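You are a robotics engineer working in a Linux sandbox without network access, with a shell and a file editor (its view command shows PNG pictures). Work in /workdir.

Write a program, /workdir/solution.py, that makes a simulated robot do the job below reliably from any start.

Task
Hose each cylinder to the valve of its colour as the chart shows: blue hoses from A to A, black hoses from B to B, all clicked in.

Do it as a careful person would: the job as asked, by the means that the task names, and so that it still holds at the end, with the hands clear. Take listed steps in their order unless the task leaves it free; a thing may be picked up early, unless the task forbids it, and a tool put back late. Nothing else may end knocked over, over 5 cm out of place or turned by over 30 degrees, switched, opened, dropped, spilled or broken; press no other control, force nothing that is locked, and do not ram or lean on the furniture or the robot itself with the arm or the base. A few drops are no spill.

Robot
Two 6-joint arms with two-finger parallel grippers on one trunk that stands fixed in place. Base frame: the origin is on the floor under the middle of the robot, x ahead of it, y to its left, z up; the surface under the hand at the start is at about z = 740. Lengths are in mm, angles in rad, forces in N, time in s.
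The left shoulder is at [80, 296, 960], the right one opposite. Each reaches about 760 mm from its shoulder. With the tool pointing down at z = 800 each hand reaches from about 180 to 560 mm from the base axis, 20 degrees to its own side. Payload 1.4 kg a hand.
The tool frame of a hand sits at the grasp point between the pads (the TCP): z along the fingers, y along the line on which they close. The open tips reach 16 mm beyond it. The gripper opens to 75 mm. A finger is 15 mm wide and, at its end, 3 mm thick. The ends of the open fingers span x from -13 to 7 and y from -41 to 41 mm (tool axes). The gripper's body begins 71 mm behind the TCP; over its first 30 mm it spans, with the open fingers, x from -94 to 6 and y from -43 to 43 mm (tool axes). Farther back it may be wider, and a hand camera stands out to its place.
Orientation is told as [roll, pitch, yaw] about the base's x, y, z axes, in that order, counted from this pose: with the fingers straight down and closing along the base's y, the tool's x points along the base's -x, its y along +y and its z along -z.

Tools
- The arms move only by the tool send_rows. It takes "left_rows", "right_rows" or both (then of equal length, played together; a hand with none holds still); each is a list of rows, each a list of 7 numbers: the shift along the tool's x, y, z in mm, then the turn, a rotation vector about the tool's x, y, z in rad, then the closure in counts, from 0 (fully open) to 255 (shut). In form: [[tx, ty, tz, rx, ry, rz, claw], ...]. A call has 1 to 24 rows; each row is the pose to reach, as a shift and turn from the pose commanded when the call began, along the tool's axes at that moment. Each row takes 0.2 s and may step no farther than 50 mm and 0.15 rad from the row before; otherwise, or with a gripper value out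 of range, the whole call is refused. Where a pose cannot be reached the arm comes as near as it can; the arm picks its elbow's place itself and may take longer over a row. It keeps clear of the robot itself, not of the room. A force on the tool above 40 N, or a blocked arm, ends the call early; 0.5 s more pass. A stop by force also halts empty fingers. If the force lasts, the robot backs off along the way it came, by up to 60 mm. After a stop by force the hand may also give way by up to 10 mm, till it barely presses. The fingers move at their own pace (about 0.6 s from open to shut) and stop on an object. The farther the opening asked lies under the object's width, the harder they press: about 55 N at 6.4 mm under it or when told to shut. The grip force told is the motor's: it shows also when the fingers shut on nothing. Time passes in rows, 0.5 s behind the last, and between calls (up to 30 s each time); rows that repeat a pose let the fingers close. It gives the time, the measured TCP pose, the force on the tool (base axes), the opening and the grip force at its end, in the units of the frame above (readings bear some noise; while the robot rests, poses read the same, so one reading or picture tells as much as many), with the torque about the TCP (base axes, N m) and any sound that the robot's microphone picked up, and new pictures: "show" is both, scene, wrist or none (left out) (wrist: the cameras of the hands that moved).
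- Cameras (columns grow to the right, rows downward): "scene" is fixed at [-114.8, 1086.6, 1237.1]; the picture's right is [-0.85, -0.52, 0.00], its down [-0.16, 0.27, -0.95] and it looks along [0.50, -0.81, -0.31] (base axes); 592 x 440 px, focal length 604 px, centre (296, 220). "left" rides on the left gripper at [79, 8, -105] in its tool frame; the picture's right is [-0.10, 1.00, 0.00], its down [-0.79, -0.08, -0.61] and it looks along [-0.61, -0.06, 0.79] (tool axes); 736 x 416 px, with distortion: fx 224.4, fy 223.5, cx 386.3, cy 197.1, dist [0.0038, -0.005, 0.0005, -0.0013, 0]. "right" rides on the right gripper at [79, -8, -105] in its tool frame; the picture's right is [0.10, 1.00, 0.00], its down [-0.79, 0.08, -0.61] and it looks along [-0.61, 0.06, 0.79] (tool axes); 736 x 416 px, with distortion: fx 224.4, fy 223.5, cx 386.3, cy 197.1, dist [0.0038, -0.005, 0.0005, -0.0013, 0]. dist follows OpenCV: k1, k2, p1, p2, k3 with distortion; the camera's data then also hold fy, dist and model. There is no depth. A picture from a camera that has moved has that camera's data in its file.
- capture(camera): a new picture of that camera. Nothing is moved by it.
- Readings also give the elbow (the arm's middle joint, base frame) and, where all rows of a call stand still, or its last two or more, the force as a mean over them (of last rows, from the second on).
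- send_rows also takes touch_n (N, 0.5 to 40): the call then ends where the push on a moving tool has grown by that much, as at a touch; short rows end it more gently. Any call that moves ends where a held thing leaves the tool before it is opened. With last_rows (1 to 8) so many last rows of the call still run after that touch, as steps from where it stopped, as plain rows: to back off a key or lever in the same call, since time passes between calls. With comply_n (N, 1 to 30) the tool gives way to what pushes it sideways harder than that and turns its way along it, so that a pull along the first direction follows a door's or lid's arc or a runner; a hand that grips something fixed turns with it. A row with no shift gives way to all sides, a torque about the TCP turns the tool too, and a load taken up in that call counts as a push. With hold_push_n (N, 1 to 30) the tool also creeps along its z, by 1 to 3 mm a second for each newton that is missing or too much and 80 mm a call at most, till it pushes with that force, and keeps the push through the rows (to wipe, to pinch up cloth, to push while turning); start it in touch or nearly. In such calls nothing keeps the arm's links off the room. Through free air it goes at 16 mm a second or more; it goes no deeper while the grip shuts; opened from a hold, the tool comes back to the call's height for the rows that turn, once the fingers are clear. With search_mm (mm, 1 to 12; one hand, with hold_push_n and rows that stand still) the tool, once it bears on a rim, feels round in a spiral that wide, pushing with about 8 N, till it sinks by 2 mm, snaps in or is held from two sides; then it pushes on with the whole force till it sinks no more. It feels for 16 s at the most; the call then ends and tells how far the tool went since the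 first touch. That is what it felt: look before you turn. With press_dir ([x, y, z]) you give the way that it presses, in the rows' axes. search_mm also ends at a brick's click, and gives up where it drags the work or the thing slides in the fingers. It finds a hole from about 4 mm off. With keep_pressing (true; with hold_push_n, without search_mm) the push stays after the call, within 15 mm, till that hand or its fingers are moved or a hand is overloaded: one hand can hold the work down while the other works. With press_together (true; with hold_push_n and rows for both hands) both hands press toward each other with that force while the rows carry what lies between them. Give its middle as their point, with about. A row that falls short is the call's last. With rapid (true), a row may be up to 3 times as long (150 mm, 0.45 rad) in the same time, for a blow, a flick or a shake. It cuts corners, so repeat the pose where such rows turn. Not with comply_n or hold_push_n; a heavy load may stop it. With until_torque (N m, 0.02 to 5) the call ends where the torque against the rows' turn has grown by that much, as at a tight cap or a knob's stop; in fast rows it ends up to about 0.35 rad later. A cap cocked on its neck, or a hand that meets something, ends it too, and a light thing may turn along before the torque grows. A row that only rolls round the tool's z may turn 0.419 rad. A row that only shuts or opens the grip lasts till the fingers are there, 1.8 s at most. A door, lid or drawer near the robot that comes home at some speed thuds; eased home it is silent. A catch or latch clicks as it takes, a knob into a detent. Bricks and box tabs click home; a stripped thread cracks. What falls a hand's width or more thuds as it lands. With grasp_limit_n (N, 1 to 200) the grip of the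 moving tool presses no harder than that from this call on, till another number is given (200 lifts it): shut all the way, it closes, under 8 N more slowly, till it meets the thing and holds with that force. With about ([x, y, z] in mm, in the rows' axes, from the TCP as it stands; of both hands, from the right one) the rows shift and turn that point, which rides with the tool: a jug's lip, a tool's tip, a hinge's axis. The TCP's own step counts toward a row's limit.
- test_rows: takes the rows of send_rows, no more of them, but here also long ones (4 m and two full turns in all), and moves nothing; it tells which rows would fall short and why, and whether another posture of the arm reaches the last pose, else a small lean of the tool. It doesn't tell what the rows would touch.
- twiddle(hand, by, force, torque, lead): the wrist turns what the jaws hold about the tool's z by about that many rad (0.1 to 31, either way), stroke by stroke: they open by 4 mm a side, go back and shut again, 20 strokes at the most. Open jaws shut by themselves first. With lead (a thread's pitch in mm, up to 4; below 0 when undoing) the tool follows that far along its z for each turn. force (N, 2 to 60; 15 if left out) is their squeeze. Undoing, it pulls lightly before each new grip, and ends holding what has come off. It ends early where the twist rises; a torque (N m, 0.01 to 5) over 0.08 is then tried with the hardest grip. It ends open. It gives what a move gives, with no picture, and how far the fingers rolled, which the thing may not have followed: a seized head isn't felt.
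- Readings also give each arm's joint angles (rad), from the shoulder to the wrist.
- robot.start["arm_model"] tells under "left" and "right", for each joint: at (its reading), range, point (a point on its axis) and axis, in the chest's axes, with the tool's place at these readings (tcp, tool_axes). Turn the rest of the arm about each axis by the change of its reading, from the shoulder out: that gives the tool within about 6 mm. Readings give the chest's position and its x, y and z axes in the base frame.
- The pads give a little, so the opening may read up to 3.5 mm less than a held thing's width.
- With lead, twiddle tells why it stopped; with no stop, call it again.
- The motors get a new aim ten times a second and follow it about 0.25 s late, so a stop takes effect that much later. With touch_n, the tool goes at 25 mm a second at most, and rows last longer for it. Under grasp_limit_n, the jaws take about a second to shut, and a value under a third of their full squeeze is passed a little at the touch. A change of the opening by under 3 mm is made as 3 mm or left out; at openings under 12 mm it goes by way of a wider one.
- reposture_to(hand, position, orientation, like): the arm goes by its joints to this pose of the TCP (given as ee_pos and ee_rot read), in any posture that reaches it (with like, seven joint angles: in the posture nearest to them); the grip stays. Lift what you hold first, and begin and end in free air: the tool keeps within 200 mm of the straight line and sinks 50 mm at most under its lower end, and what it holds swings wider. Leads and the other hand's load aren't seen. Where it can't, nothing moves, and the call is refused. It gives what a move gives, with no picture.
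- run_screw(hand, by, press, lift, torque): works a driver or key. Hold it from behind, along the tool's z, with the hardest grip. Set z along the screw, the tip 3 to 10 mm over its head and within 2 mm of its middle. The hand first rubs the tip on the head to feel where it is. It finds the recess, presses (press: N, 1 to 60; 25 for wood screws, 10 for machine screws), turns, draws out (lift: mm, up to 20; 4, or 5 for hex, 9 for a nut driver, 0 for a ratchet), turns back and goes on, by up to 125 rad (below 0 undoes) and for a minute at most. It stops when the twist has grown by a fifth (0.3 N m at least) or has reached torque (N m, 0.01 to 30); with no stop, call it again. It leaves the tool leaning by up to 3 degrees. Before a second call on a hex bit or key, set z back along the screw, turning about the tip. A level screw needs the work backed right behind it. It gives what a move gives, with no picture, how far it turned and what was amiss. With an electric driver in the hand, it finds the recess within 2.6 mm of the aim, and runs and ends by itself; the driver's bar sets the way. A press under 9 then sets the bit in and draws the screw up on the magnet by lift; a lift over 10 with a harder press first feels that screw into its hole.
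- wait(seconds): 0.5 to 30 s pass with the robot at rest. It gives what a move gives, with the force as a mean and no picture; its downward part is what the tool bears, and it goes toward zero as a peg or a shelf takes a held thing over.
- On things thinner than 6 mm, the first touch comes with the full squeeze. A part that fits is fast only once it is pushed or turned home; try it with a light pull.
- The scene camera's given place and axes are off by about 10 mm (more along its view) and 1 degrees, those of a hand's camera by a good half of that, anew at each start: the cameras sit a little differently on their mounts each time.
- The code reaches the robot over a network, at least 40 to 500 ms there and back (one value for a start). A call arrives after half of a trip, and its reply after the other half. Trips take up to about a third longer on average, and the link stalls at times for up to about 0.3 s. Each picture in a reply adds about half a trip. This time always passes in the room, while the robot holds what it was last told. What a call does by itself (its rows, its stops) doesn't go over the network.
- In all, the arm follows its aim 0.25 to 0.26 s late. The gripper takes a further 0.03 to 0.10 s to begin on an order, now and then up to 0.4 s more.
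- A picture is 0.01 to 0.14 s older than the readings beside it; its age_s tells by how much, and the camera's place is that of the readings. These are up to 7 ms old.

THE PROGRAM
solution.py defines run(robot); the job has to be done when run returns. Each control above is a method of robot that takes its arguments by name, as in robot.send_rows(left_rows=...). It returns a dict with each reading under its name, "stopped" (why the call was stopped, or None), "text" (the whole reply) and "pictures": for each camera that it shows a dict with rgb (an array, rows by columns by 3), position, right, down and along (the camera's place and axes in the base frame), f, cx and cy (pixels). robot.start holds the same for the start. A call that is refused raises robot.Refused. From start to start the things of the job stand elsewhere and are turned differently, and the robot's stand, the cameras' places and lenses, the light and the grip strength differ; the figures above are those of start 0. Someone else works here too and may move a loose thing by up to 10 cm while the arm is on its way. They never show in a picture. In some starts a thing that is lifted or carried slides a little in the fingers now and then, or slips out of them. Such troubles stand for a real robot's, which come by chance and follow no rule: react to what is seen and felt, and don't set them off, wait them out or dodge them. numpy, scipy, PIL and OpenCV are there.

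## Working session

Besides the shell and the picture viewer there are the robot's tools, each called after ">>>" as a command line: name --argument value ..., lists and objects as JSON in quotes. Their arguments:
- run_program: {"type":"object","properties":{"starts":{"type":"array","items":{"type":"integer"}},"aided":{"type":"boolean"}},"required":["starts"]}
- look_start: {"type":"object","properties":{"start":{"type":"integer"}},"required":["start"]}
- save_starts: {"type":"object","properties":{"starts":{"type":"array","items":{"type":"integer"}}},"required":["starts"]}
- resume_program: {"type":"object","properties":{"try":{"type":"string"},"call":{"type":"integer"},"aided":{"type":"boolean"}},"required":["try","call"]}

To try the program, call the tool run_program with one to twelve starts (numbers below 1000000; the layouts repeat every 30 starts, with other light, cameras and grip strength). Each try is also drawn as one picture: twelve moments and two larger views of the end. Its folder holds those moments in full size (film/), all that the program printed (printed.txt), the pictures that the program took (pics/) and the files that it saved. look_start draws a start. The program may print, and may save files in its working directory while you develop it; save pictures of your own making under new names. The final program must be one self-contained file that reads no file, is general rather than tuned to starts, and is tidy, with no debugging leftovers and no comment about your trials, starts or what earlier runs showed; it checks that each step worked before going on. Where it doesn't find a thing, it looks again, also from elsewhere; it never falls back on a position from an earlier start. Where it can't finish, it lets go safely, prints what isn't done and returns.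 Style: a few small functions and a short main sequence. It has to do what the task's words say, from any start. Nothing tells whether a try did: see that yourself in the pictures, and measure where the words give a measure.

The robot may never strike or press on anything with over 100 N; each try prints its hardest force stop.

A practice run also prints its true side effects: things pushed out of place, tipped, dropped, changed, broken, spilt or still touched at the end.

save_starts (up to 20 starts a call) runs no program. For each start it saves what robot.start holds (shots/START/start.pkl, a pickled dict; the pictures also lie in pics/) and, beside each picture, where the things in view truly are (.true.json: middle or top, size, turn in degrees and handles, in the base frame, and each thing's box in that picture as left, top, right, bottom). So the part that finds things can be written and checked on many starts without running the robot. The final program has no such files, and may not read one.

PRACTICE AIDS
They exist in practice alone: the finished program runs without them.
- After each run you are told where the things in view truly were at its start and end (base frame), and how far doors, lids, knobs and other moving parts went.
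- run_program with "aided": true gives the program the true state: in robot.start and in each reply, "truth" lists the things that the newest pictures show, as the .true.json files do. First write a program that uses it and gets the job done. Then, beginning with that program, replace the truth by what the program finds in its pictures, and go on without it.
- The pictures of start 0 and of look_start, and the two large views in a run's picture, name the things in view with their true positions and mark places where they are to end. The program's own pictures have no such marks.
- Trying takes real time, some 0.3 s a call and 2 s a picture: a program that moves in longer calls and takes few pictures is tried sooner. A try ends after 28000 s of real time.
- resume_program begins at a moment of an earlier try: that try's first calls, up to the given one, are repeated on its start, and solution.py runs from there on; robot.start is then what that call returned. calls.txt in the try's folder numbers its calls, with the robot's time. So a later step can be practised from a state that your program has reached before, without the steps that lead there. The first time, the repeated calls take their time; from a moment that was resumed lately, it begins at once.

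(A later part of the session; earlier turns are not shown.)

```bash
cd /workdir/dev; cat g_take.py h_insert.py i_main.py x_help.py z_dev.py model.py x_lim.py
```

```text
# ---------------------------------------------------------------- getting both ends into the hands

TAKE_SLANT, TAKE_DEPTH = np.radians(59), 10.0  # at less slant the gripper's body would push the hose away
STANDING_TILT = np.radians(11)  # of the free plug, whose top the hose draws toward the holding hand


def standing_spot(arm, plate):
    """Where the free plug of the held hose is to stand, so that both legs are just in front of the plate."""
    return np.array([plate.place[0] - 150 + 30 * arm.sign * arm.grip.bend, 0, TABLE_Z])


def stand(arm, plate):
    """Stands the free plug of the held hose on its nipple; tells about where it is."""
    s, side, spot = arm.sign, -arm.sign * arm.grip.bend, standing_spot(arm, plate)

    def holding(y, z):
        return aim(spot + [62 * side, s * y, z], -s * np.pi / 2, arm.grip.slant)
    if s * arm.tool[1, 3] > 150:
        arm.travel(arm.near(holding(300 + max(0, s * plate.place[1]), 200), plate.boxes), plate.boxes, 25)
    arm.travel(arm.near(holding(30, 165), plate.boxes, 0), plate.boxes, 15)
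    arm.robot.wait(seconds=1.5)
    arm.move(holding(30, 90), holding(50, 60), step=8)
    return spot


def find_standing(arm, plate, colour, spot):
    """Measures the plug that stands near a spot from three sides."""
    arm.open(75)
    views = []
    for yaw in (-0.55, 0.55, 0):
        T = shift(spot) @ turn(2, yaw - arm.sign * np.pi / 2) @ aim([-75, 0, 125], 0, 0.3)
        arm.travel(arm.near(T, plate.boxes, 8), plate.boxes)
        keep('look',st=state(plate),side=arm.side,what='stand',spot=spot) #dbg
        views.append(arm.view())
    maps = [materials(view, colour) for view in views]
    found = find_plugs(views, maps, spot + [0, 15 * arm.sign, 0], 65, np.radians([5, 15, 25, 35]), 0.65)
    dbg('  standing', [(round(f[0], 2), f[1][:3, 3].round().tolist()) for f in found[:3]]); tell(arm.robot, colour)

    def lifted(plug):
        return plug[2, 3] - plug_at(0, 0, 0, np.arccos(np.clip(-plug[2, 0], -1, 1)))[2, 3]

    def prior(plug):
        return [lifted(plug) / 1.2, (arm.sign * plug[1, 0] - STANDING_TILT) / 0.01]
    for _, plug in found[:1]:
        plug = refine_plug(views, maps, refine_plug(views, maps, plug, prior, 40), prior, 40)
        sight = plug[:3, 3] - views[-1].T[:3, 3]
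        dbg('  lifted', lifted(plug))
        if abs(lifted(plug)) < 9 and norm((plug - arm.other.tool)[:2, 3]) > 40:
            return shift(-sight / sight[2] * lifted(plug)) @ plug
    arm.other.grip.bend *= -1
    raise Mishap("the free plug was not seen standing")


def take(arm, plate, colour, spot):
    """Grips the standing plug from the side."""
    plug = find_standing(arm, plate, colour, spot)
    at = grasp(plug, TAKE_SLANT, TAKE_DEPTH, roll=np.arange(0, 6.28, 0.1))
    poses = np.stack([at @ shift(15, 0, -35), at], 1)
    best = arm.best_of(poses, 100 * norm(at[:, :2, 1] - [arm.sign, 0]), plate.solid, 0)
    if best is None:
        raise Mishap("the free plug is out of reach")
    before, at = poses[best]
    arm.open(32)
    arm.travel(before, plate.solid, 25)
    arm.settle(before, 1.5)
    arm.move(at, step=8)
    arm.settle(at, 1.5, 2)
    plug = inv(arm.tool) @ plug
    arm.open(0)
    dbg('take', arm.side, (arm.tool @ plug)[:3, 3].round(1), 'axis', (arm.tool @ plug)[:3, 0], 'miss', untwist(inv(at) @ arm.tool).round(2), arm.width)
    if not 11.3 < arm.width < 16.5:
        let_go(arm)
        raise Mishap("the fingers missed the free plug")
    arm.grip = Grip(arm, plug, -arm.other.grip.bend)


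def let_go(arm):
    arm.grip = None
    arm.open(28)
    arm.move(arm.tool @ shift(0, 0, -25), shift(60 * UP) @ arm.tool @ shift(0, 0, -25), step=15)


def put_down(arm, plate):
    """Stands the held hose on the table and lets it sink over like a gate, so that it is not kinked."""
    spot = shift(standing_spot(arm, plate)[0] - 62 * arm.sign * arm.grip.bend, arm.sign * 270, TABLE_Z) @ turn(2, -arm.sign * np.pi / 2)
    arm.travel(arm.near(spot @ holding_at(arm.grip, 0, [0, 0, 140]), plate.boxes, 0), plate.boxes, 20)
    arm.move(*(spot @ holding_at(arm.grip, tilt, [40 * tilt, 0, 12 + 30 * np.cos(tilt)]) for tilt in np.linspace(0, 1.57, 7)), step=12)
    let_go(arm)


# ---------------------------------------------------------------- plugging in

GRIPPER = np.array([[[-94, -43, -190], [6, 43, -58]], [[-45, -18, -58], [7, 18, 16]], [[6, -15, -135], [105, 15, -100]]])
BLOCKS = np.array([[x, 20, 16, 165] for x in (-56, 0, 56)])  # middles and half sizes of the rows on the plate
STIFFNESS = np.array([80, 80, 80, 10, 10, 10]) * 1000.0  # of the joints, N mm per rad


def slid(view, plug):
    """How far a held plug is out along its axis, told by the step from bright metal to the dark collar."""
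    along, across = choices(np.arange(-12, 12.1, 0.25), (-2, -1, 0, 1, 2))
    side = unit(np.cross(plug[:3, 0], plug[:3, 3] - view.T[:3, 3]))
    points = apply(plug, np.outer(along + HEXAGON, [1, 0, 0])) + np.outer(across, side) + 6 * np.cross(plug[:3, 0], side)
    red = np.log(view.sample(points)[:, 0].reshape(5, -1).mean(0) + 20)
    return np.convolve(red, [1] * 8 + [0] + [-1] * 8, "valid").argmax() * 0.25 - 10


def at_port(port, yaw):
    return shift(PORTS[port]) @ turn(2, yaw)


def holding_at(grip, tilt, offset):
    """The tool's pose (port frame) that has the plug's tip at an offset, the plug tilted with its top forward."""
    T = aim([0, 0, 0], 0, grip.slant - tilt)
    return shift(offset - (T @ grip.plug)[..., :3, 3]) @ T


class Plugging:
    """An arm that brings its plug to a port; offsets count from the port, with x pointing away from the hand."""

    def __init__(self, arm, plate, port, yaw, lean):
        self.arm, self.port, self.on_plate, self.tilt = arm, port, at_port(port, yaw), arm.grip.slant - lean
        self.frame, self.upright, self.clicked = plate.T @ self.on_plate, 0.025, False

    @property
    def plug(self):
        return self.arm.tool @ self.arm.grip.plug

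    @property
    def tip(self):
        return (inv(self.frame) @ self.plug)[:3, 3]

    def pose(self, tilt, offset):
        return self.frame @ holding_at(self.arm.grip, tilt, offset)

    def aims(self, tilt, offset, force=(0, 0, 0)):
        """What the soft joints have to be told so that they hold this pose while the tip exerts this force."""
        q = self.arm.joints_for(self.pose(tilt, offset))
        work = (self.arm.tool_at(q + 1e-4 * np.eye(7, 6)) @ self.arm.grip.plug)[:, :3, 3] @ self.frame[:3, :3] @ force
        return q + (work[:6] - work[6]) / 1e-4 / STIFFNESS

    def play(self, aims):
        drive({self.arm: list(frames(self.arm.base, np.array(aims))[-1])}, pressing=True)
        text = self.arm.reply["text"]
        self.clicked = (self.clicked or "snap" in text) and not re.search(r"\bpop\b", text)

    def ease(self, goal, rows=3, shake=0):
        """Goes to these aims, then shakes the friction out of the joints."""
        start = joints(self.arm.base, self.arm.command)
        rows = max(rows, int(norm(goal - start) / 0.08) + 1)
        dither = np.linspace(0.010, 0.003, shake) * (-1) ** np.arange(shake)
        self.play([*np.linspace(start, goal, rows + 1)[1:], *(goal + dither[:, None]), goal])

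    def look(self):
        """Corrects where the port is taken to be, and the plug in the fingers."""
        view = self.arm.view()
        self.arm.grip.plug = self.arm.grip.plug @ shift(slid(view, self.plug), 0, 0)
        T = self.on_plate @ inv(self.frame) @ view.T
        for reach in (8.0, 3.0):
            ports, pixels = trace_ports(view, T, reach, half_hidden=self.port)
            if len(ports):
                T = camera_from_ports(view, T, ports, pixels, 2, 0.015)
        self.frame = view.T @ inv(T) @ self.on_plate
        self.ports=ports; keep('hover', side=self.arm.side, frame=self.frame, T=view.T, plug=self.plug) #dbg

    def seat(self, aside):
        """Sets the tilted nipple down beyond the hole and draws it back till it drops in; tells whether it did."""
        self.ease(self.aims(self.tilt, [12, aside, 10]))
        self.look()
        if self.port not in self.ports: dbg('PORT NOT SEEN', self.arm.side, self.ports)
        self.ease(self.aims(self.tilt, [12, aside, 2]))
        self.ease(self.aims(self.tilt, [12, aside, 0], -4 * UP))
        self.look()
        top, landed, pull, stalls = self.tip[2], self.plug[2, 3], 3.0, 0
        log = [str(self.tip.round(1))] #dbg
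        for _ in range(14):
            last = self.tip
            way = unit([-max(last[0], 3), 1.5 * (aside - last[1]), 0])
            self.ease(self.aims(self.tilt, last + 1.5 * way, pull * way - 4 * UP), 1)
            self.look()
            moved = norm((self.tip - last)[:2])
            log.append('%.1f:%s%s' % (pull, self.tip.round(1), '' if self.port in self.ports else '?')) #dbg
            stalls = stalls + 1 if moved < 0.5 and self.tip[0] < 5 else 0
            pull += 0.5 * (moved < 1.5)
            if stalls and self.tip[2] < top - 0.8 or stalls > 1 and pull > 4.2 or pull > 6 or self.tip[0] < -7.5:
                break
        self.ease(self.aims(self.upright, self.tip - 2 * UP, -8 * UP), 5, 4)
        dbg('drag', self.arm.side, round(np.degrees(self.arm.grip.slant)), len(self.ports), *log, 'upright %.1f' % (landed - self.plug[2, 3]))
        return self.plug[2, 3] < landed - 2.3

    def find_hole(self):
        for aside in (0, 0, 1.2, -1.2):
            if self.seat(aside):
                return True
            self.lift()
        return False

    def snap(self):
        """Pushes the seated plug; it latches only when quite upright, so the tilt follows the way that it sinks."""
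        depths, step = {}, 0
        while len(depths) < 4 and not self.clicked:
            tilt = self.upright + 0.06 * step
            if depths:
                self.ease(self.aims(tilt, self.tip - UP, -8 * UP), 2, 2)
            tip = self.tip
            self.play([self.aims(tilt, tip - 2 * UP, -push * UP) for push in (12, 16, 19, 22, 24, 25, 20, 14, 8)])
            dbg('pulse', self.arm.side, round(np.degrees(tilt), 1), tip.round(1), self.tip.round(1), self.clicked)
            depths[step] = self.tip[2]
            best = min(depths, key=depths.get)
            step = min((s for s in range(-4, 5) if s not in depths), key=lambda s: abs(s - best))
        self.upright += 0.06 * min(depths, key=depths.get, default=0)
        return self.clicked

    def push_home(self):
        """Tells whether the seated plug clicked in; between the rounds it is lifted out and seated anew."""
        for k in range(3):
            if k:
                self.lift()
            if (k == 0 or self.find_hole()) and self.snap():
                self.unload()
                break
        return self.clicked

    def unload(self):
        self.ease(self.aims(self.arm.grip.slant - np.arccos(-self.arm.tool[2, 2]), self.tip + 3 * UP))

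    def lift(self):
        self.unload()
        for pull in range(6, 22, 2):
            if self.clicked:
                self.play([self.aims(self.upright, self.tip, pull * UP)])
        self.ease(self.aims(0.1, self.tip * [1, 1, 0] + 16 * UP), 3, 2)


def bending(poses, points):
    """The angle by which a hose has to give way to the gripper at the worst of each row of poses."""
    c = apply(inv(poses), points)[..., None, :]
    inside = np.minimum(c - GRIPPER[:, 0], GRIPPER[:, 1] - c).min(-1).max((1, -1))
    return (np.maximum(inside + 12, 0) / (points[:, 2] + 10)).max(-1)


def stances(arm, plate, port, other_port, hoses):
    """Yaws and leans for a hand at a port, and what speaks against each: alone, and with each of the hoses in place."""
    swerve, lean = choices(np.radians(np.arange(-50, 121, 5)), np.radians([38, 42]))
    yaw, tilt = arm.sign * (swerve - np.pi / 2), TAKE_SLANT - lean
    grip = Grip(arm, inv(grasp(np.eye(4), TAKE_SLANT, TAKE_DEPTH)), 0)
    ways = [holding_at(grip, 0 * tilt, [0, 0, -10]), holding_at(grip, tilt, [12, 0, 0])]
    ways += [holding_at(grip, tilt * (1 - z / 155), [0, 0, z]) for z in range(0, 156, 22)]
    poses = at_port(port, yaw)[:, None] @ np.stack(ways, 1)
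    other = plate.T @ at_port(other_port, arm.sign * np.pi / 2) @ ways[1][0]
    room = arm.room(plate.T @ poses, plate.solid[2:], other)
    camera = apply(poses[:, 0], [[90, 0, -116]])
    over_block = (abs(camera[..., :2] - BLOCKS[:, :2]) < BLOCKS[:, 2:] + 16).all(-1).any(-1)
    alone = (500 * over_block + np.maximum(25 - room[:, :3].min(1), 0) ** 2 + 2 * np.maximum(5 - room.min(1), 0)
             + 10 * swerve ** 2 + 500 * (tilt.max() - tilt))
    return np.c_[yaw, lean], alone, {hose: 1000 * bending(poses, arch(hose)[1:-1]) ** 2 for hose in hoses}


def plan(plate, hoses):
    """Orders the hoses, each with a stance for both hands, so that the hands keep clear of those plugged before."""
    ends = {port: stances(arm, plate, port, other, hoses) for hose in hoses for arm, port, other in zip(plate.arms, hose, hose[::-1])}

    def best(port, before):
        stance, alone, with_hose = ends[port]
        cost = alone + sum(with_hose[hose] for hose in before)
        return cost.min(), *stance[cost.argmin()]

    def steps(order):
        return np.array([[best(port, order[:k]) for port in hose] for k, hose in enumerate(order)])
    order = min(permutations(hoses), key=lambda order: (steps(order)[..., 0] ** 2).sum())
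    dbg('plan', *['%s %s' % (h, [[int(c), round(np.degrees(y)), round(np.degrees(t))] for c, y, t in x]) for h, x in zip(order, steps(order))])
    return list(zip(order, steps(order)[..., 1:]))


def raised(T, z):
    return shift(max(0, z - T[2, 3]) * UP) @ T


def withdraw(arm, plate):
    """Takes a hand up out of the hoses; where one holds it back, it tips forward till that hose slides off."""
    edge, lean = arm.tool @ shift(-94, 0, -85), np.arccos(-arm.tool[2, 2])
    back = -unit(edge[:3, 2] * [1, 1, 0])
    for pitch, away, aside in ((0.2, 5, 0), (lean / 2, 30, 0), (lean, 45, 0), *((lean + 0.4, 45, y) for y in (0, 50, -50))):
        low = shift(away * back + (6 + away / 2) * UP) @ edge @ turn(1, pitch) @ shift(94, aside, 85)
        arm.creep(low)
        if arm.creep(arm.near(raised(low, plate.place[2] + 180), plate.solid)):
            return
        dbg('withdraw', arm.side, '%d/%d' % (np.degrees(pitch), aside))
        arm.other.view(); arm.view() #dbg
    raise Mishap("the " + arm.side + " hand is caught in a hose")


def failing_end(ends):
    """Seats both plugs and then pushes both home; tells the end at which that fails, if any."""
    try:
        return next((end for step in (Plugging.find_hole, Plugging.push_home) for end in ends if not step(end)), None)
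    except Mishap:
        dbg('MISHAP a plug slipped out')
        return min(ends, key=lambda end: bool(end.arm.grip))


def plug_in(plate, hose, stances):
    """Brings both held plugs to their ports and clicks them in; failing that, one hand keeps the hose."""
    ends = [Plugging(arm, plate, port, *stance) for arm, port, stance in zip(plate.arms, hose, stances)]
    height = 170 if plate.hoses else 50
    front = [shift(0, end.arm.sign * 15, 0) @ raised(end.arm.tool, plate.place[2] + height + 20) for end in ends]
    for poses in front, [end.pose(0, [0, 0, height]) for end in ends], [end.pose(end.tilt, [8, 0, 14]) for end in ends]:
        drive({end.arm: end.arm.line(T, step=25, angle=0.08) for end, T in zip(ends, poses)})
    keep('over', st=state(plate)) #dbg
    failed = failing_end(sorted(ends, key=lambda end: end.arm.grip.plug[2, 3]))
    if not failed:
        plate.hoses.append(hose)
    for end in ends:
        if failed and end.arm.grip:
            end.lift()
    for end in [failed] if failed else ends:
        end.arm.grip = None
        end.arm.open(28)
    keep('open', st=state(plate)) #dbg
    for arm in sorted(plate.arms[::1 if PORT_IS_A[hose[0]] else -1], key=lambda arm: bool(arm.grip)):
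        withdraw(arm, plate)
    if failed:
        raise Mishap("a plug did not go into its port")


# ---------------------------------------------------------------- the job

def attempt(step, *arguments):
    """Runs a step that may fail; tells the mishap, if there was one."""
    try:
        step(*arguments)
    except Mishap as mishap:
        pass  # print
        dbg('MISHAP', mishap)
        return mishap
    return None


def rise(arm, plate):
    """Lifts a hand clear of the hoses; it keeps a plug that it holds well, and nothing else."""
    if not arm.grip and arm.claw > 200:
        arm.open(25)
    z = plate.place[2] + (250 if arm.grip and arm.tool[0, 3] > plate.place[0] - 80 else 170)
    if arm.tool[2, 3] < z - 30:
        arm.move(arm.near(raised(arm.tool, z), plate.solid, 0), step=25)


def regrip(holder, plate, colour, misses):
    """Gets the free plug into the other hand; where that keeps failing, the hose is laid down to be picked anew."""
    park(holder.other, plate)
    if misses > 3:
        return put_down(holder, plate)
    take(holder.other, plate, colour, stand(holder, plate))


def connect(plate, hose, stances):
    """Fits one hose, going on from whatever the hands hold after a mishap."""
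    colour, tried, misses, searches = colour_of(hose), [], 0, 0
    for _ in range(30):
        holders = [arm for arm in plate.arms if arm.grip]
        misses = misses + 1 if len(holders) == 1 else 0
        keep('step', st=state(plate)); dbg('STEP', hose, colour, [a.side for a in holders]) #dbg
        if len(holders) == 2:
            mishap = attempt(plug_in, plate, hose, stances)
        elif holders:
            mishap = attempt(regrip, holders[0], plate, colour, misses)
        else:
            mishap = attempt(fetch, plate, colour, tried)
        for arm in plate.arms if mishap else ():
            attempt(rise, arm, plate)
        searches += isinstance(mishap, NoHose)
        if hose in plate.hoses or searches > 1:
            return
        if robot_time() > TLIMIT: raise TimeoutError #dbg
    for arm in plate.arms:
        if arm.grip and (arm.other.grip or attempt(put_down, arm, plate)):
            attempt(let_go, arm)


def colour_of(hose):
    return "blue" if PORT_IS_A[hose[0]] else "black"


def open_ports(plate):
    """The ports that a last look from both sides shows empty."""
    empty = set()
    for arm in plate.arms:
        attempt(park, arm.other, plate)
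        T = aim(apply(plate.T, [0, arm.sign * 150, 200]), -arm.sign * np.pi / 2, 0.2)
        attempt(lambda: arm.travel(arm.near(T, plate.boxes), plate.boxes))
        view = arm.view()
        empty.update(trace_ports(view, inv(plate.T) @ view.T, 6.0)[0])
    return empty


def run(robot):
    try:
        plate = learn_plate(make_arms(robot))
        steps = plan(plate, plate.wanted())
    except Mishap as mishap:
        print("Not done: no hose is fitted, as", mishap)
        return
    keep('cal', st=state(plate)); dbg('plate', plate.place, plate.rms, len(plate.sightings), [round(float(a.middle),1) for a in plate.arms]) #dbg
    finish(plate, steps)


def finish(plate, steps):
    for hose, stances in steps:
        connect(plate, hose, stances)
        dbg('DONE', hose, hose in plate.hoses)
    empty = open_ports(plate)
    dbg('NOTE empty', *empty)
    for arm in plate.arms:
        attempt(park, arm, plate)
    for hose, _ in steps:
        if hose not in plate.hoses or empty.intersection(hose):
            print("Not done: the", colour_of(hose), "hose of the", ("near", "middle", "far")[hose[0] // 4], "valve")


def state(plate):
    return dict(place=plate.place.copy(),err=[a.error.copy() for a in plate.arms],mount=[a.mount for a in plate.arms],q=[a.q for a in plate.arms],w=[a.width for a in plate.arms],cmd=[a.command for a in plate.arms],
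      grip=[a.grip and dict(vars(a.grip)) for a in plate.arms],hoses=list(plate.hoses),middle=[a.middle for a in plate.arms],colours=np.nanmedian(plate.colours,0))
def things(robot,name): return [t for t in robot.truth or [] if t['name']==name]
def tell(robot,col):
    if robot.truth: dbg('   T',*[(np.array(t['centre'],int).tolist(),t.get('tilt')) for t in robot.truth if t['name']==col+' hose plug' and t['centre'][2]>748])
def look(plate,arm,col,tag=''):
    keep('look',st=state(plate),side=arm.side,what=tag); v=arm.view(); dbg('look',tag,arm.side,arm.tool[:3,3].round(1),arm.width); tell(arm.robot,col); return v
TLIMIT=1e9
def robot_time(): return REC[0].t


import pickle, time, traceback
np.set_printoptions(precision=3, suppress=True, linewidth=220)
LOG=[]; NOTES=[]; REC=[None]
def dbg(*a):
    r=REC[0]
    NOTES.append(('[%d %.0fs] '%(r.n,r.t) if r else '')+' '.join(str(round(x,2)) if isinstance(x,float) else str(x) for x in a))
def keep(tag,**k): LOG.append(dict(tag=tag,n=REC[0].n if REC[0] else 0,**k))
class Rec:
    def __init__(s,robot):
        s.r=robot; s.n=0; s.t=0; s.start=dict(robot.start); s.Refused=robot.Refused; s.truth=s.start.get('truth')
        s.start.setdefault('arm_model',MODEL)
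        LOG.append(s.slim(s.start,'start',{}))
    def slim(s,r,name,kw):
        d={k:v for k,v in r.items()}; d['call']=name; d['n']=s.n; d['kw']=kw
        if 'pictures' in d: d['pictures']={c:{**p,'rgb':cv2.imencode('.png',p['rgb'])[1]} for c,p in d['pictures'].items()}
        return d
    def __getattr__(s,name):
        def f(**kw):
            r=getattr(s.r,name)(**kw); s.n+=1; s.t=r.get('t',s.t)
            if r.get('truth'): s.truth=r['truth']
            LOG.append(s.slim(r,name,kw))
            extra=[l for l in r['text'].split('\n') if not l.startswith(('left_','right_','chest','t:','stops so far','left joints','right joints'))]
            if extra and name!='capture': dbg('  >>',' | '.join(extra)[:300])
            return r
        return f
_run=run
def run(robot):
    REC[0]=Rec(robot); t0=time.process_time()
    try: _run(REC[0])
    except Exception: NOTES.append(traceback.format_exc()); print(traceback.format_exc().strip().split('\n')[-1][:80])
    finally:
        NOTES.append('cpu %.0f'%(time.process_time()-t0))
        pickle.dump(LOG,open('log.pkl','wb')); open('notes.txt','w').write('\n'.join(NOTES)+'\n')
MODEL={'left': {'at': [-0.68434, 0.07941, 0.0, 1.57272, 1.47568, 1.58458, -0.68138], 'range': [[-2.58309, 3.01942], [-1.53589, 2.05949], [0.0, 0.0], [0.03491, 3.05433], [-1.53589, 1.53589], [0.03491, 3.10669], [-2.05949, 2.05949]], 'point': [[60.0, 300.0, -40.9], [75.5, 312.6, 0.0], [75.5, 312.6, 0.0], [91.8, 325.9, 263.2], [284.7, 483.3, 303.0], [316.1, 509.0, 229.6], [285.6, 484.7, 193.7]], 'axis': [[0.0, 0.0, -1.0], [-0.6322, 0.7748, 0.0], [0.0, 0.0, 0.0], [-0.6322, 0.7748, 0.0], [-0.6322, 0.7748, 0.0], [0.7748, 0.6321, 0.0137], [-0.0019, -0.0193, 0.9998]], 'slides': [False, False, False, False, False, False, False], 'tcp': [241.8, 487.1, 62.7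], 'tool_axes': [[-1.0, -0.0031, -0.002], [-0.0032, 0.9998, 0.0193], [0.0019, 0.0193, -0.9998]]}, 'right': {'at': [-0.47909, 0.10786, 0.0, 1.82212, 1.21161, 1.58441, -0.47944], 'range': [[-2.58309, 3.01942], [-1.53589, 2.05949], [0.0, 0.0], [0.03491, 3.05433], [-1.53589, 1.53589], [0.03491, 3.10669], [-2.05949, 2.05949]], 'point': [[60.0, -300.0, -40.9], [77.8, -309.2, 0.0], [77.8, -309.2, 0.0], [103.0, -322.3, 262.5], [325.2, -437.7, 232.5], [360.3, -456.0, 158.6], [325.0, -438.2, 123.3]], 'axis': [[0.0, 0.0, 1.0], [0.4609, 0.8874, 0.0], [0.0, 0.0, 0.0], [0.4609, 0.8874, 0.0], [0.4609, 0.8874, 0.0], [-0.8874, 0.4609, -0.0001], [-0.0062, -0.0122, -0.9999]], 'slides': [False, False, False, False, False, False, False], 'tcp': [280.2, -439.8, -7.5], 'tool_axes': [[-1.0, -0.0003, 0.0062], [-0.0004, 0.9999, -0.0122], [-0.0062, -0.0122, -0.9999]]}}
TLIMIT=1700
```

```bash
cd /workdir/dev; cat ev.py; python3 ev.py 049; ls /workdir; nproc; free -g
```

```text
# ev.py RUN [starts] : compact event codes
import glob,re,sys
M={'missed the lying':'!pick','not where it had':'!gone','not seen standing':'!stand','missed the free':'!take','did not go into':'!port','found within reach':'!none','missed the hose':'!pinch','caught in a hose':'!CAUGHT','slipped out':'!slip','was stopped':'!STOP','no room':'!room','free plug is out':'!reach','refused':'!REFUSED'}
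for d in sorted(glob.glob('/workdir/runs/%s_*'%sys.argv[1])):
    if len(sys.argv)>2 and d.split('start')[1] not in sys.argv[2:]: continue
    o=[]; hose=None
    for l in open(d+'/notes.txt'):
        m=re.match(r'\[(\d+) (\d+)s\] (.*)',l)
        if not m:
            if 'Error' in l and 'Timeout' not in l: o.append(l.strip()[:80])
            continue
        n,t,b=m.groups(); w=b.split()
        if w[0]=='STEP':
            h=re.search(r'\(.*?\)',b).group().replace(' ','')
            if h!=hose: o.append('\n   %s@%s'%(h,n)); hose=h
        elif w[0]=='pick': o.append('P')
        elif w[0]=='pinch': o.append('D')
        elif w[0]=='take': o.append('T')
        elif w[0]=='drag': o.append(w[1][0]+('+' if float(w[-1])>2.3 else '-'))
        elif w[0]=='pulse': o.append(w[1][0].upper()+('*' if w[-1]=='True' else '.'))
        elif w[0]=='held': o.append('H'+w[1][0])
        elif w[0]=='withdraw': o.append('w'+w[2])
        elif w[0]=='MISHAP': o.append(next((v for k,v in M.items() if k in b),b[7:30])+'@'+n)
        elif w[0]=='DONE': o.append('=OK' if w[-1]=='True' else '=FAIL')
        elif w[0]=='NOTE': o.append('<'+' '.join(w[1:])+'>')
        elif w[0]=='>>':
            if 'pop' in b: o.append('POP@'+n)
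            if 'thud' in b: o.append('thud')
    r=[]
    for x in o:
        if r and r[-1][0]==x: r[-1][1]+=1
        else: r.append([x,1])
    print(d.split('start')[1],t+'s',' '.join(x+(str(c) if c>1 else '') for x,c in r).replace('P T l+ r+ L* R* =OK','ok').replace('P T r+ l+ R* L* =OK','ok').replace('ok \n  ','ok'))
102 1933s 
   (0,10)@44 D ok (9,7)@170 ok (8,6)@280 D ok (1,11)@422 D P T l+ r+ L. L* R* =OK 
   (5,3)@558 D3 P T l+ r+ L.4 l+ L.4 l+ L.4 Hl2 w11/0 Hl2 w28/0 Hl2 w56/0 Hl2 w79/0 Hl2 w79/50 Hl2 w79/-50 !CAUGHT@856 !stand@870 !stand@884 !stand@897 P !stand@935 !stand@949 !stand@962 D P !STOP@1026 T l-3 l+ r+ L.4 l-6 l+ L.4 Hl w11/0 Hl w23/0 Hl w47/0 !port@1316
105 1701s 
   (9,7)@44 ok (8,6)@149 ok (5,3)@258 D P T l+ r+ L.2 L* R* =OK 
   (0,10)@397 ok (1,11)@515 D P T l+ r- r+ L.4 l+ L.4 l+ L.4 Hl2 w11/0 Hl2 w23/0 !port@743 !reach@756 T !take@778 T !take@801 P T l+ r+ L. L* R* Hl w11/0 Hl2 w27/0 =OK 
   (4,2)@928 !STOP@939 D2 P T r+ l- l+ R* L* =OK <empty>
109 1119s 
   (9,7)@45 ok (8,6)@149 ok (5,3)@263 !gone@271 ok (0,10)@375 ok (1,11)@478 D ok (4,2)@618 D ok <empty>
113 1449s 
   (9,7)@43 P T l+ r+ L. L* R* =OK 
   (8,6)@153 ok (5,3)@263 ok (0,10)@377 D ok (1,11)@508 D !pinch@525 D P POP@584 T !take@588 T !take@613 !stand@626 !none@703 !none@773 =FAIL 
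   (4,2)@773 D ok <empty 0 1 11>
68 1676s 
   (9,7)@38 ok (8,6)@146 ok (5,3)@264 ok (0,10)@381 ok (1,11)@483 D2 P T l+ r+ L.4 l- l+ L.4 l+ L.4 !port@691 !stand@704 !stand@718 !stand@732 !none@810 !none@880 =FAIL 
   (4,2)@880 D P T r+ l- l+ R* L* =OK <empty 11>
71 1834s 
   (9,7)@40 P T l+ r+ L* R. R* =OK 
   (8,6)@161 P T r+ l+ R* L. L* =OK 
   (5,3)@268 P !stand@300 !stand@313 thud !slip@315 D ok (0,10)@448 P T !take@484 T !take@505 !stand@518 D P !reach@576 !reach@589 !reach@602 D2 P !stand@684 !stand@697 !stand@710 D4 ok (1,11)@924 !none@994 !none@1064 =FAIL 
   (4,2)@1064 D
74 1788s 
   (9,7)@41 ok (8,6)@154 P T r+ l+ R* L* Hr w11/0 =OK 
   (5,3)@267 P T !take@304 T !take@326 T !take@350 D P T l+ r+ L.4 l+ L.4 l+ L.4 !port@545 T !take@565 !reach@578 !reach@591 D2 !pinch@639 D !pinch@655 D !pinch@671 D !pinch@688 D !pinch@706 D !pinch@723 D !pinch@741 D !pinch@759 P !pick@779 P T l+ r+ L.4 l+ L.4 l+ L.4 !port@913 T l-2 l+ r+ L.4 l+ L.4 l+ L.4 !port@1077 T l-4 !port@1209
81 1915s 
   (8,6)@42 ok (5,3)@148 ok (0,10)@265 !gone@277 D ok (1,11)@400 D ok (9,7)@537 D P T l+ r+ L.4 l+ L.4 l-4 !port@806 !stand@818 !stand@831 !stand@844 D P T r+ l+ R* L.4 l+ L.4 l-4 POP@1069 !port@1097
92 1712s 
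   (9,7)@41 ok (8,6)@147 ok (5,3)@255 ok (0,10)@370 ok (1,11)@480 D !STOP@499 D P T l+ r- r+ L.4 l- l+ L.4 l- l+ L.4 !port@748 T !take@772 T !take@797 T !take@823 D !pinch@901 D2 P !stand@1066
95 1838s 
   (9,7)@43 P !stand@67 !stand@80 T !take@102 D ok (8,6)@232 ok (5,3)@343 D P T l+ r+ L.4 l+ L.4 l+ L.4 !port@531 T l+ r+ L* R. R* =OK 
   (0,10)@641 P T r+ l+ R.4 r- r+ R* L* =OK 
   (1,11)@774 D P !pick@848 D6 P T l+ r+ L.4 l+ L.4 l+ L.4 !port@1141
96 1743s 
   (9,7)@43 ok (8,6)@144 P T r+ l+ R.4 r+ R.4 r+ R.4 Hr w11/0 Hr2 w24/0 !port@345 T r+ l+ R.4 r+ R.4 r+ R.4 Hr2 w11/0 Hr2 w24/0 !port@500 T r+ l+ R.4 r+ R.4 r+ R.4 Hr w11/0 Hr2 w24/0 !port@658 T !take@679 T r+ l+ R.4 r+ R.4 r+ R.4 !port@807 T r+ l+ R.4 r+ R.4 r+ R.4 !port@965 T r+ l+ R.4 r+ R.4 r- r+ R.4 !port@1122 T
99 1058s 
   (9,7)@46 ok (8,6)@148 ok (5,3)@253 ok (0,10)@362 ok (1,11)@472 D P T l+ r+ L.2 L* R* =OK 
   (4,2)@606 ok <empty>
__pycache__
dev
dev_bak_046
dev_bak_048
mont.py
pics
runs
shots
solution.py
start0
v
2
               total        used        free      shared  buff/cache   available
Mem:               3           0           2           0           1           3
Swap:              0           0           0
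```

```bash
cd /workdir/dev; cat view.py t42.py t51.py t63.py t25.py n.sh restore.py e_res.py
```

```text
import pickle, cv2, numpy as np, sys, glob
sys.path.insert(0,'/workdir')
from mont import mont
np.set_printoptions(precision=3, suppress=True, linewidth=220)
def load(d):
    L=pickle.load(open(f'/workdir/runs/{d}/log.pkl','rb'))
    for r in L:
        for p in r.get('pictures',{}).values():
            if p['rgb'].ndim!=3: p['rgb']=cv2.imdecode(p['rgb'],1)
    return L
def shots(d):
    out=[]
    for r in load(d):
        for c,p in r.get('pictures',{}).items():
            out.append((c,p,r))
    return out
def bgr(p): return np.ascontiguousarray(p['rgb'][:,:,::-1])
def dbg(*a): print(*a)
def keep(*a,**k): pass
class Rb: pass
def offline_arms(G,L,st):
    rb=Rb(); rb.start=dict(L[0]); rb.start['pictures']={s:dict(right=[1,0,0],down=[0,1,0],along=[0,0,1],position=[0,0,0]) for s in('left','right')}
    arms=[G['Arm'](rb,s) for s in('left','right')]
    for a,e,m,q in zip(arms,st['err'],st['mount'],st['q']): a.error=e; a.mount=m; a.q=q
    arms[0].other,arms[1].other=arms[1],arms[0]
    return arms
def crop(rgb,c,w,h,k=2):
    M=np.array([[k,0,-k*(c[0]-w/2)],[0,k,-k*(c[1]-h/2)]],float)
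    return cv2.warpAffine(np.ascontiguousarray(np.uint8(np.clip(rgb,0,255))[...,::-1]),M,(int(w*k),int(h*k)),flags=cv2.INTER_CUBIC)
# offline: survey logic on the saved survey pictures of a run
from view import *
import time
G={'dbg':dbg,'keep':keep}
for f in 'a_geom b_kin c_arm d_plate e_plugs f_fetch'.split(): exec(open(f+'.py').read(),G)
globals().update(G)
def setup(d):
    L=load(d); st=[r for r in L if r.get('tag')=='cal'][0]['st']; arms=offline_arms(G,L,st)
    plate=Plate(arms); plate.place=st['place']; return L,arms,plate
def view_at(L,arms,n):
    r=[r for r in L if r['n']==n and r.get('pictures')][0]; side=list(r['pictures'])[0]
    last=[x for x in L if x['n']<n and x.get('call') in('send_rows','wait')][-1]
    for a in arms: a.note(last)
    arm=arms[side=='right']; return arm,View(r['pictures'][side],arm.tool@arm.eye())
if __name__=='__main__':
    L,arms,plate=setup(sys.argv[1]); col=sys.argv[2]; looks=[]; hoses=[]; ims=[]
    for n in map(int,sys.argv[3].split(',')):
        arm,v=view_at(L,arms,n); lk=Look(v,col,arm.tool[:3,3]+[100,0,0],280); looks.append(lk); m=np.dstack([lk.tube,0*lk.tube,lk.bare]); im=np.ascontiguousarray(np.uint8(v.rgb)[...,::-1]); ims.append(im); len(sys.argv)>4 and ims.append(np.uint8(m*255))
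        for p in lk.plugs:
            h=Lying(lk,p)
            print(n,h.plug[:3,3].round(),round(np.degrees(heading_of(h.plug))),'clutter %.0f seen %.2f alone %.2f turn %.0f'%(h.clutter,h.seen.mean(),h.alone.mean(),np.degrees(h.headings[-1]-h.headings[0])),h.whole,'room %.0f'%pick_room(arm,plate,h.plug))
            if h.whole: hoses.append(h)
            if 1:
                for q,a in zip(v.project(h.points),h.alone): cv2.circle(im,tuple(np.int32(q)),1,(255,255,0) if not h.whole else (0,255,255) if a else (0,0,255),-1)
    for h in sorted(hoses,key=lambda h:h.cost)[:1]:
        t=time.time(); P=plan_drag(arm,plate,looks,h,[]); pl=free_places(arm,plate,looks,h.bend)[0]
        print('drag',h.plug[:3,3].round(),P and [p[:3,3].round() for p in [P[0],P[1][1],P[1][-1]]],pl[:3,3],np.degrees(heading_of(pl)),time.time()-t)
        if P:
            M=P[1][-1]@inv(P[0])
            for v,im in zip([l.view for l in looks],ims):
                for q in v.project(apply(M,h.points)): cv2.circle(im,tuple(np.int32(q)),1,(255,0,255),-1)
                cv2.circle(im,tuple(np.int32(v.project(apply(P[0],[0,0,13])))),6,(255,0,255),1)
    mont(ims,'/workdir/v/m.png',2)
# zoomed seat looks with the model plug drawn: RUN start:n,n
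from view import *
exec(open('a_geom.py').read())
ims=[]
for a in sys.argv[2:]:
    s,ns=a.split(':'); L=load(sys.argv[1]+'_start'+s)
    H={r['n']:r for r in L if r.get('tag')=='hover'}; R={r['n']:r for r in L if r.get('pictures')}
    for n in map(int,ns.split(',')):
        n=max(k for k in H if k<=n); h=H[n]; r=R[n]; v=View(r['pictures'][h['side']],h['T']); P=h['plug']
        c=v.project(apply(P,[[-14,0,0]]))[0]; k=4; im=crop(v.rgb,c,80,100,k)
        f=lambda X:tuple(np.round((v.project(np.array([X]))[0]-c+[40,50])*k).astype(int).tolist())
        for u in (0,-10,-30,-38): cv2.circle(im,f(apply(P,[[u,0,0]])[0]),2,(0,0,255),-1)
        cv2.circle(im,f(h['frame'][:3,3]),2,(0,255,0),-1)
        cc=apply(P,[[-19,0,0]])[0]; t=min((t for t in r['truth'] if 'plug' in t['name']),key=lambda t:np.linalg.norm(t['centre']-cc))
        cv2.putText(im,'%s:%d %s m%.0f t%d'%(s,n,h['side'][0],np.degrees(np.arccos(-P[2,0])),t['tilt']),(3,14),0,0.5,(0,255,255),1)
        print(s,n,(inv(h['frame'])@P)[:3,3].round(1),t['centre'],t['tilt'],t['yaw'],cc.round(1))
        ims.append(im)
mont(ims,'/workdir/v/m.png',5)
# zoom on the held plug in the first seat picture after call n (RUN start:n:side ...)
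from view import *
ims=[]; C={}
for a in sys.argv[2:]:
    s,n,side=a.split(':'); d=sys.argv[1]+'_start'+s
    if d not in C: C[d]=load(d)
    L=C[d]
    r=[r for r in L if r['n']>=int(n) and r.get('call')=='capture' and list(r['pictures'])[0][0]==side][0]
    p=list(r['pictures'].values())[0]; im=crop(p['rgb'],(386,170),120,150,3)
    cv2.putText(im,'%s:%d %s'%(s,r['n'],side),(5,15),0,0.5,(0,255,255),1); ims.append(im)
mont(ims,'/workdir/v/m.png',4)
from view import *
import os
if os.path.exists("/workdir/v/m.png"): os.remove("/workdir/v/m.png")
ims=[]
for a in sys.argv[2:]:
    s,ns=a.split(':')
    S={r['n']:(c,p,r) for c,p,r in shots(sys.argv[1]+'_start'+s)}
    for n in map(int,ns.split(',')):
        n=max(k for k in S if k<=n); c,p,r=S[n]; im=bgr(p); cv2.putText(im,'%s:%d %s'%(s,n,c),(5,15),0,0.5,(0,255,255),1); ims.append(im)
        print(s,n,[(np.array(t['centre'],int).tolist(),t.get('tilt')) for t in r.get('truth',[]) if 'plug' in t['name'] and (abs(t['centre'][1])<150 or t['centre'][2]>750)])
mont(ims,'/workdir/v/m.png',2)
#!/bin/bash
# n.sh RUN_startS [from to] : compact notes
grep -v '  plug \[\|   T \|colours\|plan \|STEP\|heard' /workdir/runs/$1/notes.txt | awk -v a=${2:-0} -v b=${3:-99999} '{n=substr($1,2)+0} n>=a && n<=b' | sed -E 's/ +/ /g; s/\[ /[/g; s/\.\]/]/g; s/\. / /g' | awk '/ drag /{n=split($0,p,"]"); s=p[1] "]" p[2] "]"; if(n>5) s=s " .." (n-5) ".."; for(i=(n>5?n-2:3);i<n;i++) s=s p[i] "]"; print s p[n]; next} {print}' | cut -c1-${W:-170}
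# usage: restore.py RUN CALL  -> x_state.py with the last state kept up to that call
from view import *
d,n=sys.argv[1],int(sys.argv[2]); L=load(d)
rec=[r for r in L if 'st' in r and r['n']<=n][-1]; st=rec['st']
G={}; exec(open('a_geom.py').read(),G)
for r in L:
    if r.get('call')=='send_rows' and rec['n']<r['n']<=n:
        for i,s in enumerate(('left','right')):
            if s+'_rows' in r['kw']: st['cmd'][i]=st['cmd'][i]@G['twist'](r['kw'][s+'_rows'][-1])
def lit(v):
    if isinstance(v,np.ndarray): return 'np.array(%r)'%v.tolist()
    if isinstance(v,(list,tuple)): return '['+','.join(map(lit,v))+']'
    if isinstance(v,dict): return '{'+','.join('%r:%s'%(k,lit(x)) for k,x in v.items())+'}'
    if isinstance(v,np.generic): return repr(v.item())
    return repr(v)
claw={}
for r in L:
    if r.get('call')=='send_rows' and r['n']<=n:
        for s in('left','right'):
            if s+'_rows' in r['kw']: claw[s]=r['kw'][s+'_rows'][-1][6]
open('x_state.py','w').write('ST=%s\nCLAW=%r\n'%(lit(st),claw)+'''
def restore(robot):
    robot.start=dict(robot.wait(seconds=0.5),arm_model=MODEL); robot.start['pictures']={s:robot.capture(camera=s)['pictures'][s] for s in('left','right')}
    arms=make_arms(robot); plate=Plate(arms); plate.place=ST['place']
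    for a,e,m in zip(arms,ST['err'],ST['mount']):
        a.error=e; a.mount=m; a.claw=CLAW[a.side]
    for a,m in zip(arms,ST['middle']): a.middle=m
    plate.colours=[ST['colours']]; plate.rms=0
    for a,c in zip(arms,ST.get('cmd',[])): a.command=c
    for a,g in zip(arms,ST.get('grip',[])): a.grip=g and Grip(a,**g)
    plate.hoses=[tuple(h) for h in ST['hoses']]
    return plate
''')


def run(robot):
    plate = restore(robot)
    finish(plate, [s for s in plan(plate, plate.wanted()) if s[0] not in plate.hoses])
```

```bash
cd /workdir/dev; for a in "96 144 260" "74 430 480" "95 400 460" "95 1040 1100" "105 600 680" "102 640 720" "81 640 720"; do set -- $a; echo "== $1"; grep -h 'drag\|pulse\|take\|PORT' /workdir/runs/049_start$1/notes.txt | awk -v a=$2 -v b=$3 '{n=substr($1,2)+0} n>=a && n<=b' | sed -E 's/ +/ /g; s/\[ /[/g; s/\.\]/]/g; s/\. / /g' | cut -c1-330 | head -7; done; grep -h ' plan ' /workdir/runs/049_start*/notes.txt | cut -c1-300 | sed 's/, /,/g'
```

```text
== 96
[179 301s] take right [283.9 10.6 741.6] axis [0.184 -0.182 -0.966] miss [-1.42 -2.12 0.84 0.01 -0 -0 ] 11.8
[204 331s] drag right 59 5 [4.4 3.1 -7.2] 3.0:[4.6 2.8 -7.6] 3.5:[4.1 2.1 -7.6] 4.0:[3.5 1.4 -7.6] 4.5:[2.9 0.8 -7.4] 5.0:[2.4 0.5 -7.7] 5.5:[0.9 0 -7.6] 5.5:[0.8 -0 -7.7] 6.0:[-0.6 0.1 -7.4] upright 6.3
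[226 353s] drag left 56 6 [9.6 0.8 -0.5] 3.0:[9.6 0.8 -0.6] 3.5:[9.4 0.8 -0.6] 4.0:[8.7 0.7 -0.5] 4.5:[8 0.6 -0.4] 5.0:[6.9 0.4 -0.5] 5.5:[1.6 0 -1.2] 5.5:[1.5 0 -1.2] 6.0:[1.5 0 -1.2] upright 4.5
[227 356s] pulse right 1.4 [2.9 -0.4 -11.1] [4 -0.3 -11 ] False
[229 360s] pulse right -2.0 [4.5 0 -11.1] [4.3 0.1 -11.7] False
[231 365s] pulse right -5.4 [4.8 0 -12.1] [5.7 0.7 -12 ] False
[233 370s] pulse right -8.9 [5.7 -2.7 -9.7] [5.4 -2.6 -10.7] False
== 74
[440 671s] drag left 59 3 [10.5 -4.8 0 ] 3.0:[10.4 -4.6 -0.1] 3.5:[7.8 -2.5 -0.1] 3.5:[5.4 -1 -0.1] 3.5:[3.4 -0.7 -0.7] 3.5:[2.7 -0.5 -0.7] 4.0:[2 -0.4 -0.7] 4.5:[-1 0.1 -0.2] 4.5:[-4.9 -0.5 -0.1] 4.5:[-6.4 0.9 -0.4] 4.5:[-7.1 0.8 -0.2] 5.0:[-11.6 -2.2 -0 ] upright 3.6
[454 684s] drag right 56 3 [7.2 3.5 -0.2] 3.0:[2.1 3 -0.8] 3.0:[2.2 2.8 -0.7] 3.5:[2 3.1 -0.5] 4.0:[2 3.1 -0.5] upright 4.5
[455 686s] pulse left 1.4 [-9.7 -1.3 -1.7] [-7.6 -2.2 -1.7] False
[457 690s] pulse left -2.0 [-9 -1.3 -1.9] [-9.1 -1.2 -1.9] False
[459 694s] pulse left -5.4 [-8.6 -1.5 -2.6] [-7.5 -1.9 -2.1] False
[461 698s] pulse left -8.9 [-9.2 -1.1 -2.4] [-8 -1.6 -2.3] False
== 95
[404 684s] take left [368.6 -5.9 741.3] axis [-0.174 0.182 -0.968] miss [-0.08 0.36 1.24 0 -0.01 0 ] 13.6
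[429 711s] drag left 59 6 [9.9 -2.7 0.2] 3.0:[9.9 -2.7 0.2] 3.5:[9.7 -2.6 0.2] 4.0:[7 -1.4 0.3] 4.0:[5.2 -0.8 0.3] 4.0:[4.8 -0.7 0.2] 4.5:[2.8 -0.2 0.3] 4.5:[2.5 -0.1 0.3] 5.0:[2.4 -0.1 0.3] upright 3.0
[447 728s] drag right 56 2 [9.3 2.8 -1.3] 3.0:[8.6 2.7 -1 ] 3.5:[8.1 2.5 -0.9] 4.0:[7.4 2.2 -0.7] 4.5:[2.8 0.5 -0.8] 4.5:[2.8 0.5 -0.8] 5.0:[2.9 0.6 -0.8] upright 3.4
[448 730s] pulse left 1.4 [4.3 -0.9 -2 ] [5.4 -1.6 -2.2] False
[450 734s] pulse left -2.0 [4.7 -1.2 -2.1] [5 -1.3 -2 ] False
[452 739s] pulse left 4.9 [6.4 -1.5 -1.6] [6.4 -1.3 -1.4] False
[454 743s] pulse left -5.4 [4.7 -1.1 -2.6] [3.9 -0.9 -2.2] False
== 95
[1055 1714s] drag right 56 1 [11.8 2.3 -1.4] 3.0:[9 1.9 -0.1] 3.0:[7 1.3 -0.1] 3.0:[5.8 0.9 -0 ] 3.5:[5.4 0.9 0.2] 4.0:[0.3 0.2 -1.3] 4.0:[0.4 0.2 -1.4] 4.5:[-0.1 0.2 -1.2] upright 6.4
[1056 1717s] pulse left 1.4 [8.4 1 -16.8] [8.9 1 -17.6] False
[1058 1722s] pulse left -2.0 [9.9 0.4 -17.3] [11.2 0.5 -18.1] False
[1060 1726s] pulse left -5.4 [11.4 0.7 -17.8] [11.8 0.8 -17.6] False
[1062 1731s] pulse left -8.9 [12.7 0.7 -17 ] [12.8 0.7 -18.1] False
[1076 1751s] drag left 59 3 [-7.4 -7.4 -18.8] 3.0:[-6.7 -7.2 -20.7] 3.5:[-7.3 -6.9 -20.4] 4.0:[-7.6 -7 -19.8] upright 4.4
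[1077 1754s] pulse left -2.0 [-5 -9.2 -21.7] [-4 -10.2 -22.6] False
== 105
[600 913s] drag left 59 3 [7.9 -1.9 -0 ] 3.0:[6.9 -1.7 -0 ] 3.5:[6.4 -1.6 -0 ] 4.0:[6.4 -1.5 -0.1] 4.5:[5.6 -1.4 0 ] 5.0:[4.3 -1.2 0.1] 5.5:[0.9 -0.2 0.1] 5.5:[-1.7 -0.5 -0.5] 5.5:[-1.7 -0.4 -0.5] 6.0:[-1.8 -0.4 -0.4] upright 4.2
[618 931s] drag right 56 1 [9.5 2.1 -1.6] 3.0:[6.5 2 0.2] 3.0:[5.2 1.5 0.3] 3.5:[-3 -1.6 -0.2] 3.5:[-3.6 -0.1 0.2] 3.5:[-5.2 0.1 0.6] 3.5:[-10 -0.6 0.3] upright 1.9
[638 952s] drag right 56 1 [10.1 2.3 -1 ] 3.0:[7 2 0.4] 3.0:[2.9 0.4 0.4] 3.0:[-3.1 -1.4 -0.2] 3.0:[-3 -0.9 -0.1] 3.5:[-3.4 -1 0.1] 4.0:[-3.6 -0.9 0.4] upright 3.8
[639 954s] pulse left 1.4 [-1 -2.2 -3.2] [-1.2 -2.1 -5.8] False
[641 959s] pulse left -2.0 [-0.7 -2.6 -6 ] [-0.6 -3.7 -6.2] False
[643 964s] pulse left -5.4 [-0.1 -4.1 -6.6] [-0.5 -4.3 -6.9] False
[645 968s] pulse left -8.9 [-0.3 -4.6 -6.6] [6.8 -4.3 1.8] False
== 102
[699 1056s] take left [311.7 -9.3 741.5] axis [0.196 0.182 -0.964] miss [-1.2 1.44 1.29 -0 -0.01 0 ] 13.6
== 81
[643 1113s] drag right 56 0 [9.1 -0.2 -1 ] 3.0:[6.2 -0.5 0.4] 3.0:[5.7 -0.5 0.4] 3.5:[0.5 0.1 -0.7]? 3.5:[0.1 -0.9 -0.4]? 4.0:[0.3 1.4 -0.7]? 4.0:[-0.4 -1.7 -0.7]? 4.0:[0.7 1.9 -0.9]? 4.0:[-0.1 -1.8 -0.6]? 4.0:[0.5 1.9 -1.2]? 4.0:[0.2 -1.9 -0.8]? 4.0:[0.7 1.9 -1.5]? 4.0:[0.3 -2 -0.8]? 4.0:[0.7 2 -1.5]? 4.0:[0.2 -1.9 -0.3]? uprig
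[644 1116s] pulse left 1.4 [6.2 5.6 -1.8] [7.8 4.6 -2.4] False
[646 1120s] pulse left -2.0 [8.6 5.5 -2.1] [9.9 5.7 -1.9] False
[648 1125s] pulse left 4.9 [11.2 4.8 -1.4] [11.6 4.8 -1.5] False
[650 1130s] pulse left -5.4 [13.9 7 -2.1] [15.6 7.5 -1.7] False
[676 1164s] drag left 59 3 [7.1 7.2 0.3] 3.0:[4.4 5.7 1 ] 3.0:[3.4 3.8 0.8] 3.0:[3.6 3.8 0.9] 3.5:[2.3 1.8 1 ] 3.5:[1.9 1.4 0.8] 4.0:[0.8 1.1 0.8] 4.5:[-0.8 0.7 0.6] 4.5:[-5.2 -0.7 -0.7] 4.5:[-5.4 -0.5 -0.8] upright 2.6
[677 1166s] pulse left 1.4 [1.1 -3.6 -1.1] [3 -5.3 -1.4] False
[44 76s] plan (0,10) [[0,-85,38],[49,20,42]] (9,7) [[5,-65,38],[0,90,38]] (8,6) [[6,-45,38],[60,65,38]] (1,11) [[40,-5,38],[0,75,38]] (5,3) [[114,-90,38],[0,90,38]] (4,2) [[28,-55,38],[61,55,38]]
[44 81s] plan (9,7) [[0,-90,38],[0,90,38]] (8,6) [[4,-50,38],[52,65,38]] (5,3) [[34,-100,38],[0,90,38]] (0,10) [[0,-90,38],[49,80,38]] (1,11) [[48,-40,38],[0,90,38]] (4,2) [[22,-55,38],[60,55,38]]
[45 81s] plan (9,7) [[0,-90,38],[0,90,38]] (8,6) [[5,-50,38],[52,65,38]] (5,3) [[34,-100,38],[0,90,38]] (0,10) [[0,-90,38],[49,80,38]] (1,11) [[47,-40,38],[0,90,38]] (4,2) [[23,-55,38],[60,55,38]]
[43 77s] plan (9,7) [[0,-90,38],[0,90,38]] (8,6) [[4,-55,38],[52,65,38]] (5,3) [[34,-85,38],[0,90,38]] (0,10) [[0,-90,38],[49,80,38]] (1,11) [[50,-40,38],[0,75,38]] (4,2) [[19,-55,38],[60,55,38]]
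[38 74s] plan (9,7) [[0,-90,38],[0,90,38]] (8,6) [[5,-50,38],[50,55,38]] (5,3) [[33,-100,38],[0,90,38]] (0,10) [[0,-90,38],[54,80,38]] (1,11) [[58,-60,38],[0,95,38]] (4,2) [[23,-55,38],[57,65,38]]
[40 75s] plan (9,7) [[0,-90,38],[0,90,38]] (8,6) [[4,-55,38],[52,65,38]] (5,3) [[34,-100,38],[0,90,38]] (0,10) [[0,-90,38],[49,80,38]] (1,11) [[61,-60,38],[0,90,38]] (4,2) [[20,-55,38],[60,55,38]]
[41 72s] plan (9,7) [[0,-90,38],[0,90,38]] (8,6) [[7,-40,38],[50,55,38]] (5,3) [[28,-100,38],[0,90,38]] (0,10) [[0,-90,38],[54,80,38]] (1,11) [[48,-55,38],[0,95,38]] (4,2) [[41,-45,38],[57,55,38]]
[42 91s] plan (8,6) [[0,-75,38],[0,90,38]] (5,3) [[34,-80,38],[0,90,38]] (0,10) [[0,-85,38],[37,65,42]] (1,11) [[43,-40,38],[0,90,38]] (9,7) [[122,-70,38],[0,95,38]] (4,2) [[26,-55,38],[59,55,38]]
[41 76s] plan (9,7) [[0,-90,38],[0,90,38]] (8,6) [[5,-50,38],[50,55,38]] (5,3) [[33,-90,38],[0,90,38]] (0,10) [[0,-90,38],[54,80,38]] (1,11) [[56,-50,38],[0,95,38]] (4,2) [[24,-55,38],[57,55,38]]
[43 78s] plan (9,7) [[0,-90,38],[0,90,38]] (8,6) [[5,-50,38],[51,65,38]] (5,3) [[34,-90,38],[0,90,38]] (0,10) [[0,-90,38],[69,80,38]] (1,11) [[46,-40,38],[0,95,38]] (4,2) [[23,-55,38],[60,55,38]]
[43 83s] plan (9,7) [[0,-90,38],[0,90,38]] (8,6) [[4,-50,38],[54,65,38]] (5,3) [[34,-100,38],[0,90,38]] (0,10) [[0,-90,38],[48,80,38]] (1,11) [[47,-40,38],[0,95,38]] (4,2) [[22,-55,38],[61,40,38]]
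[46 83s] plan (9,7) [[0,-90,38],[0,90,38]] (8,6) [[5,-50,38],[51,65,38]] (5,3) [[34,-100,38],[0,90,38]] (0,10) [[0,-90,38],[50,80,38]] (1,11) [[46,-40,38],[0,90,38]] (4,2) [[23,-55,38],[59,55,38]]
```

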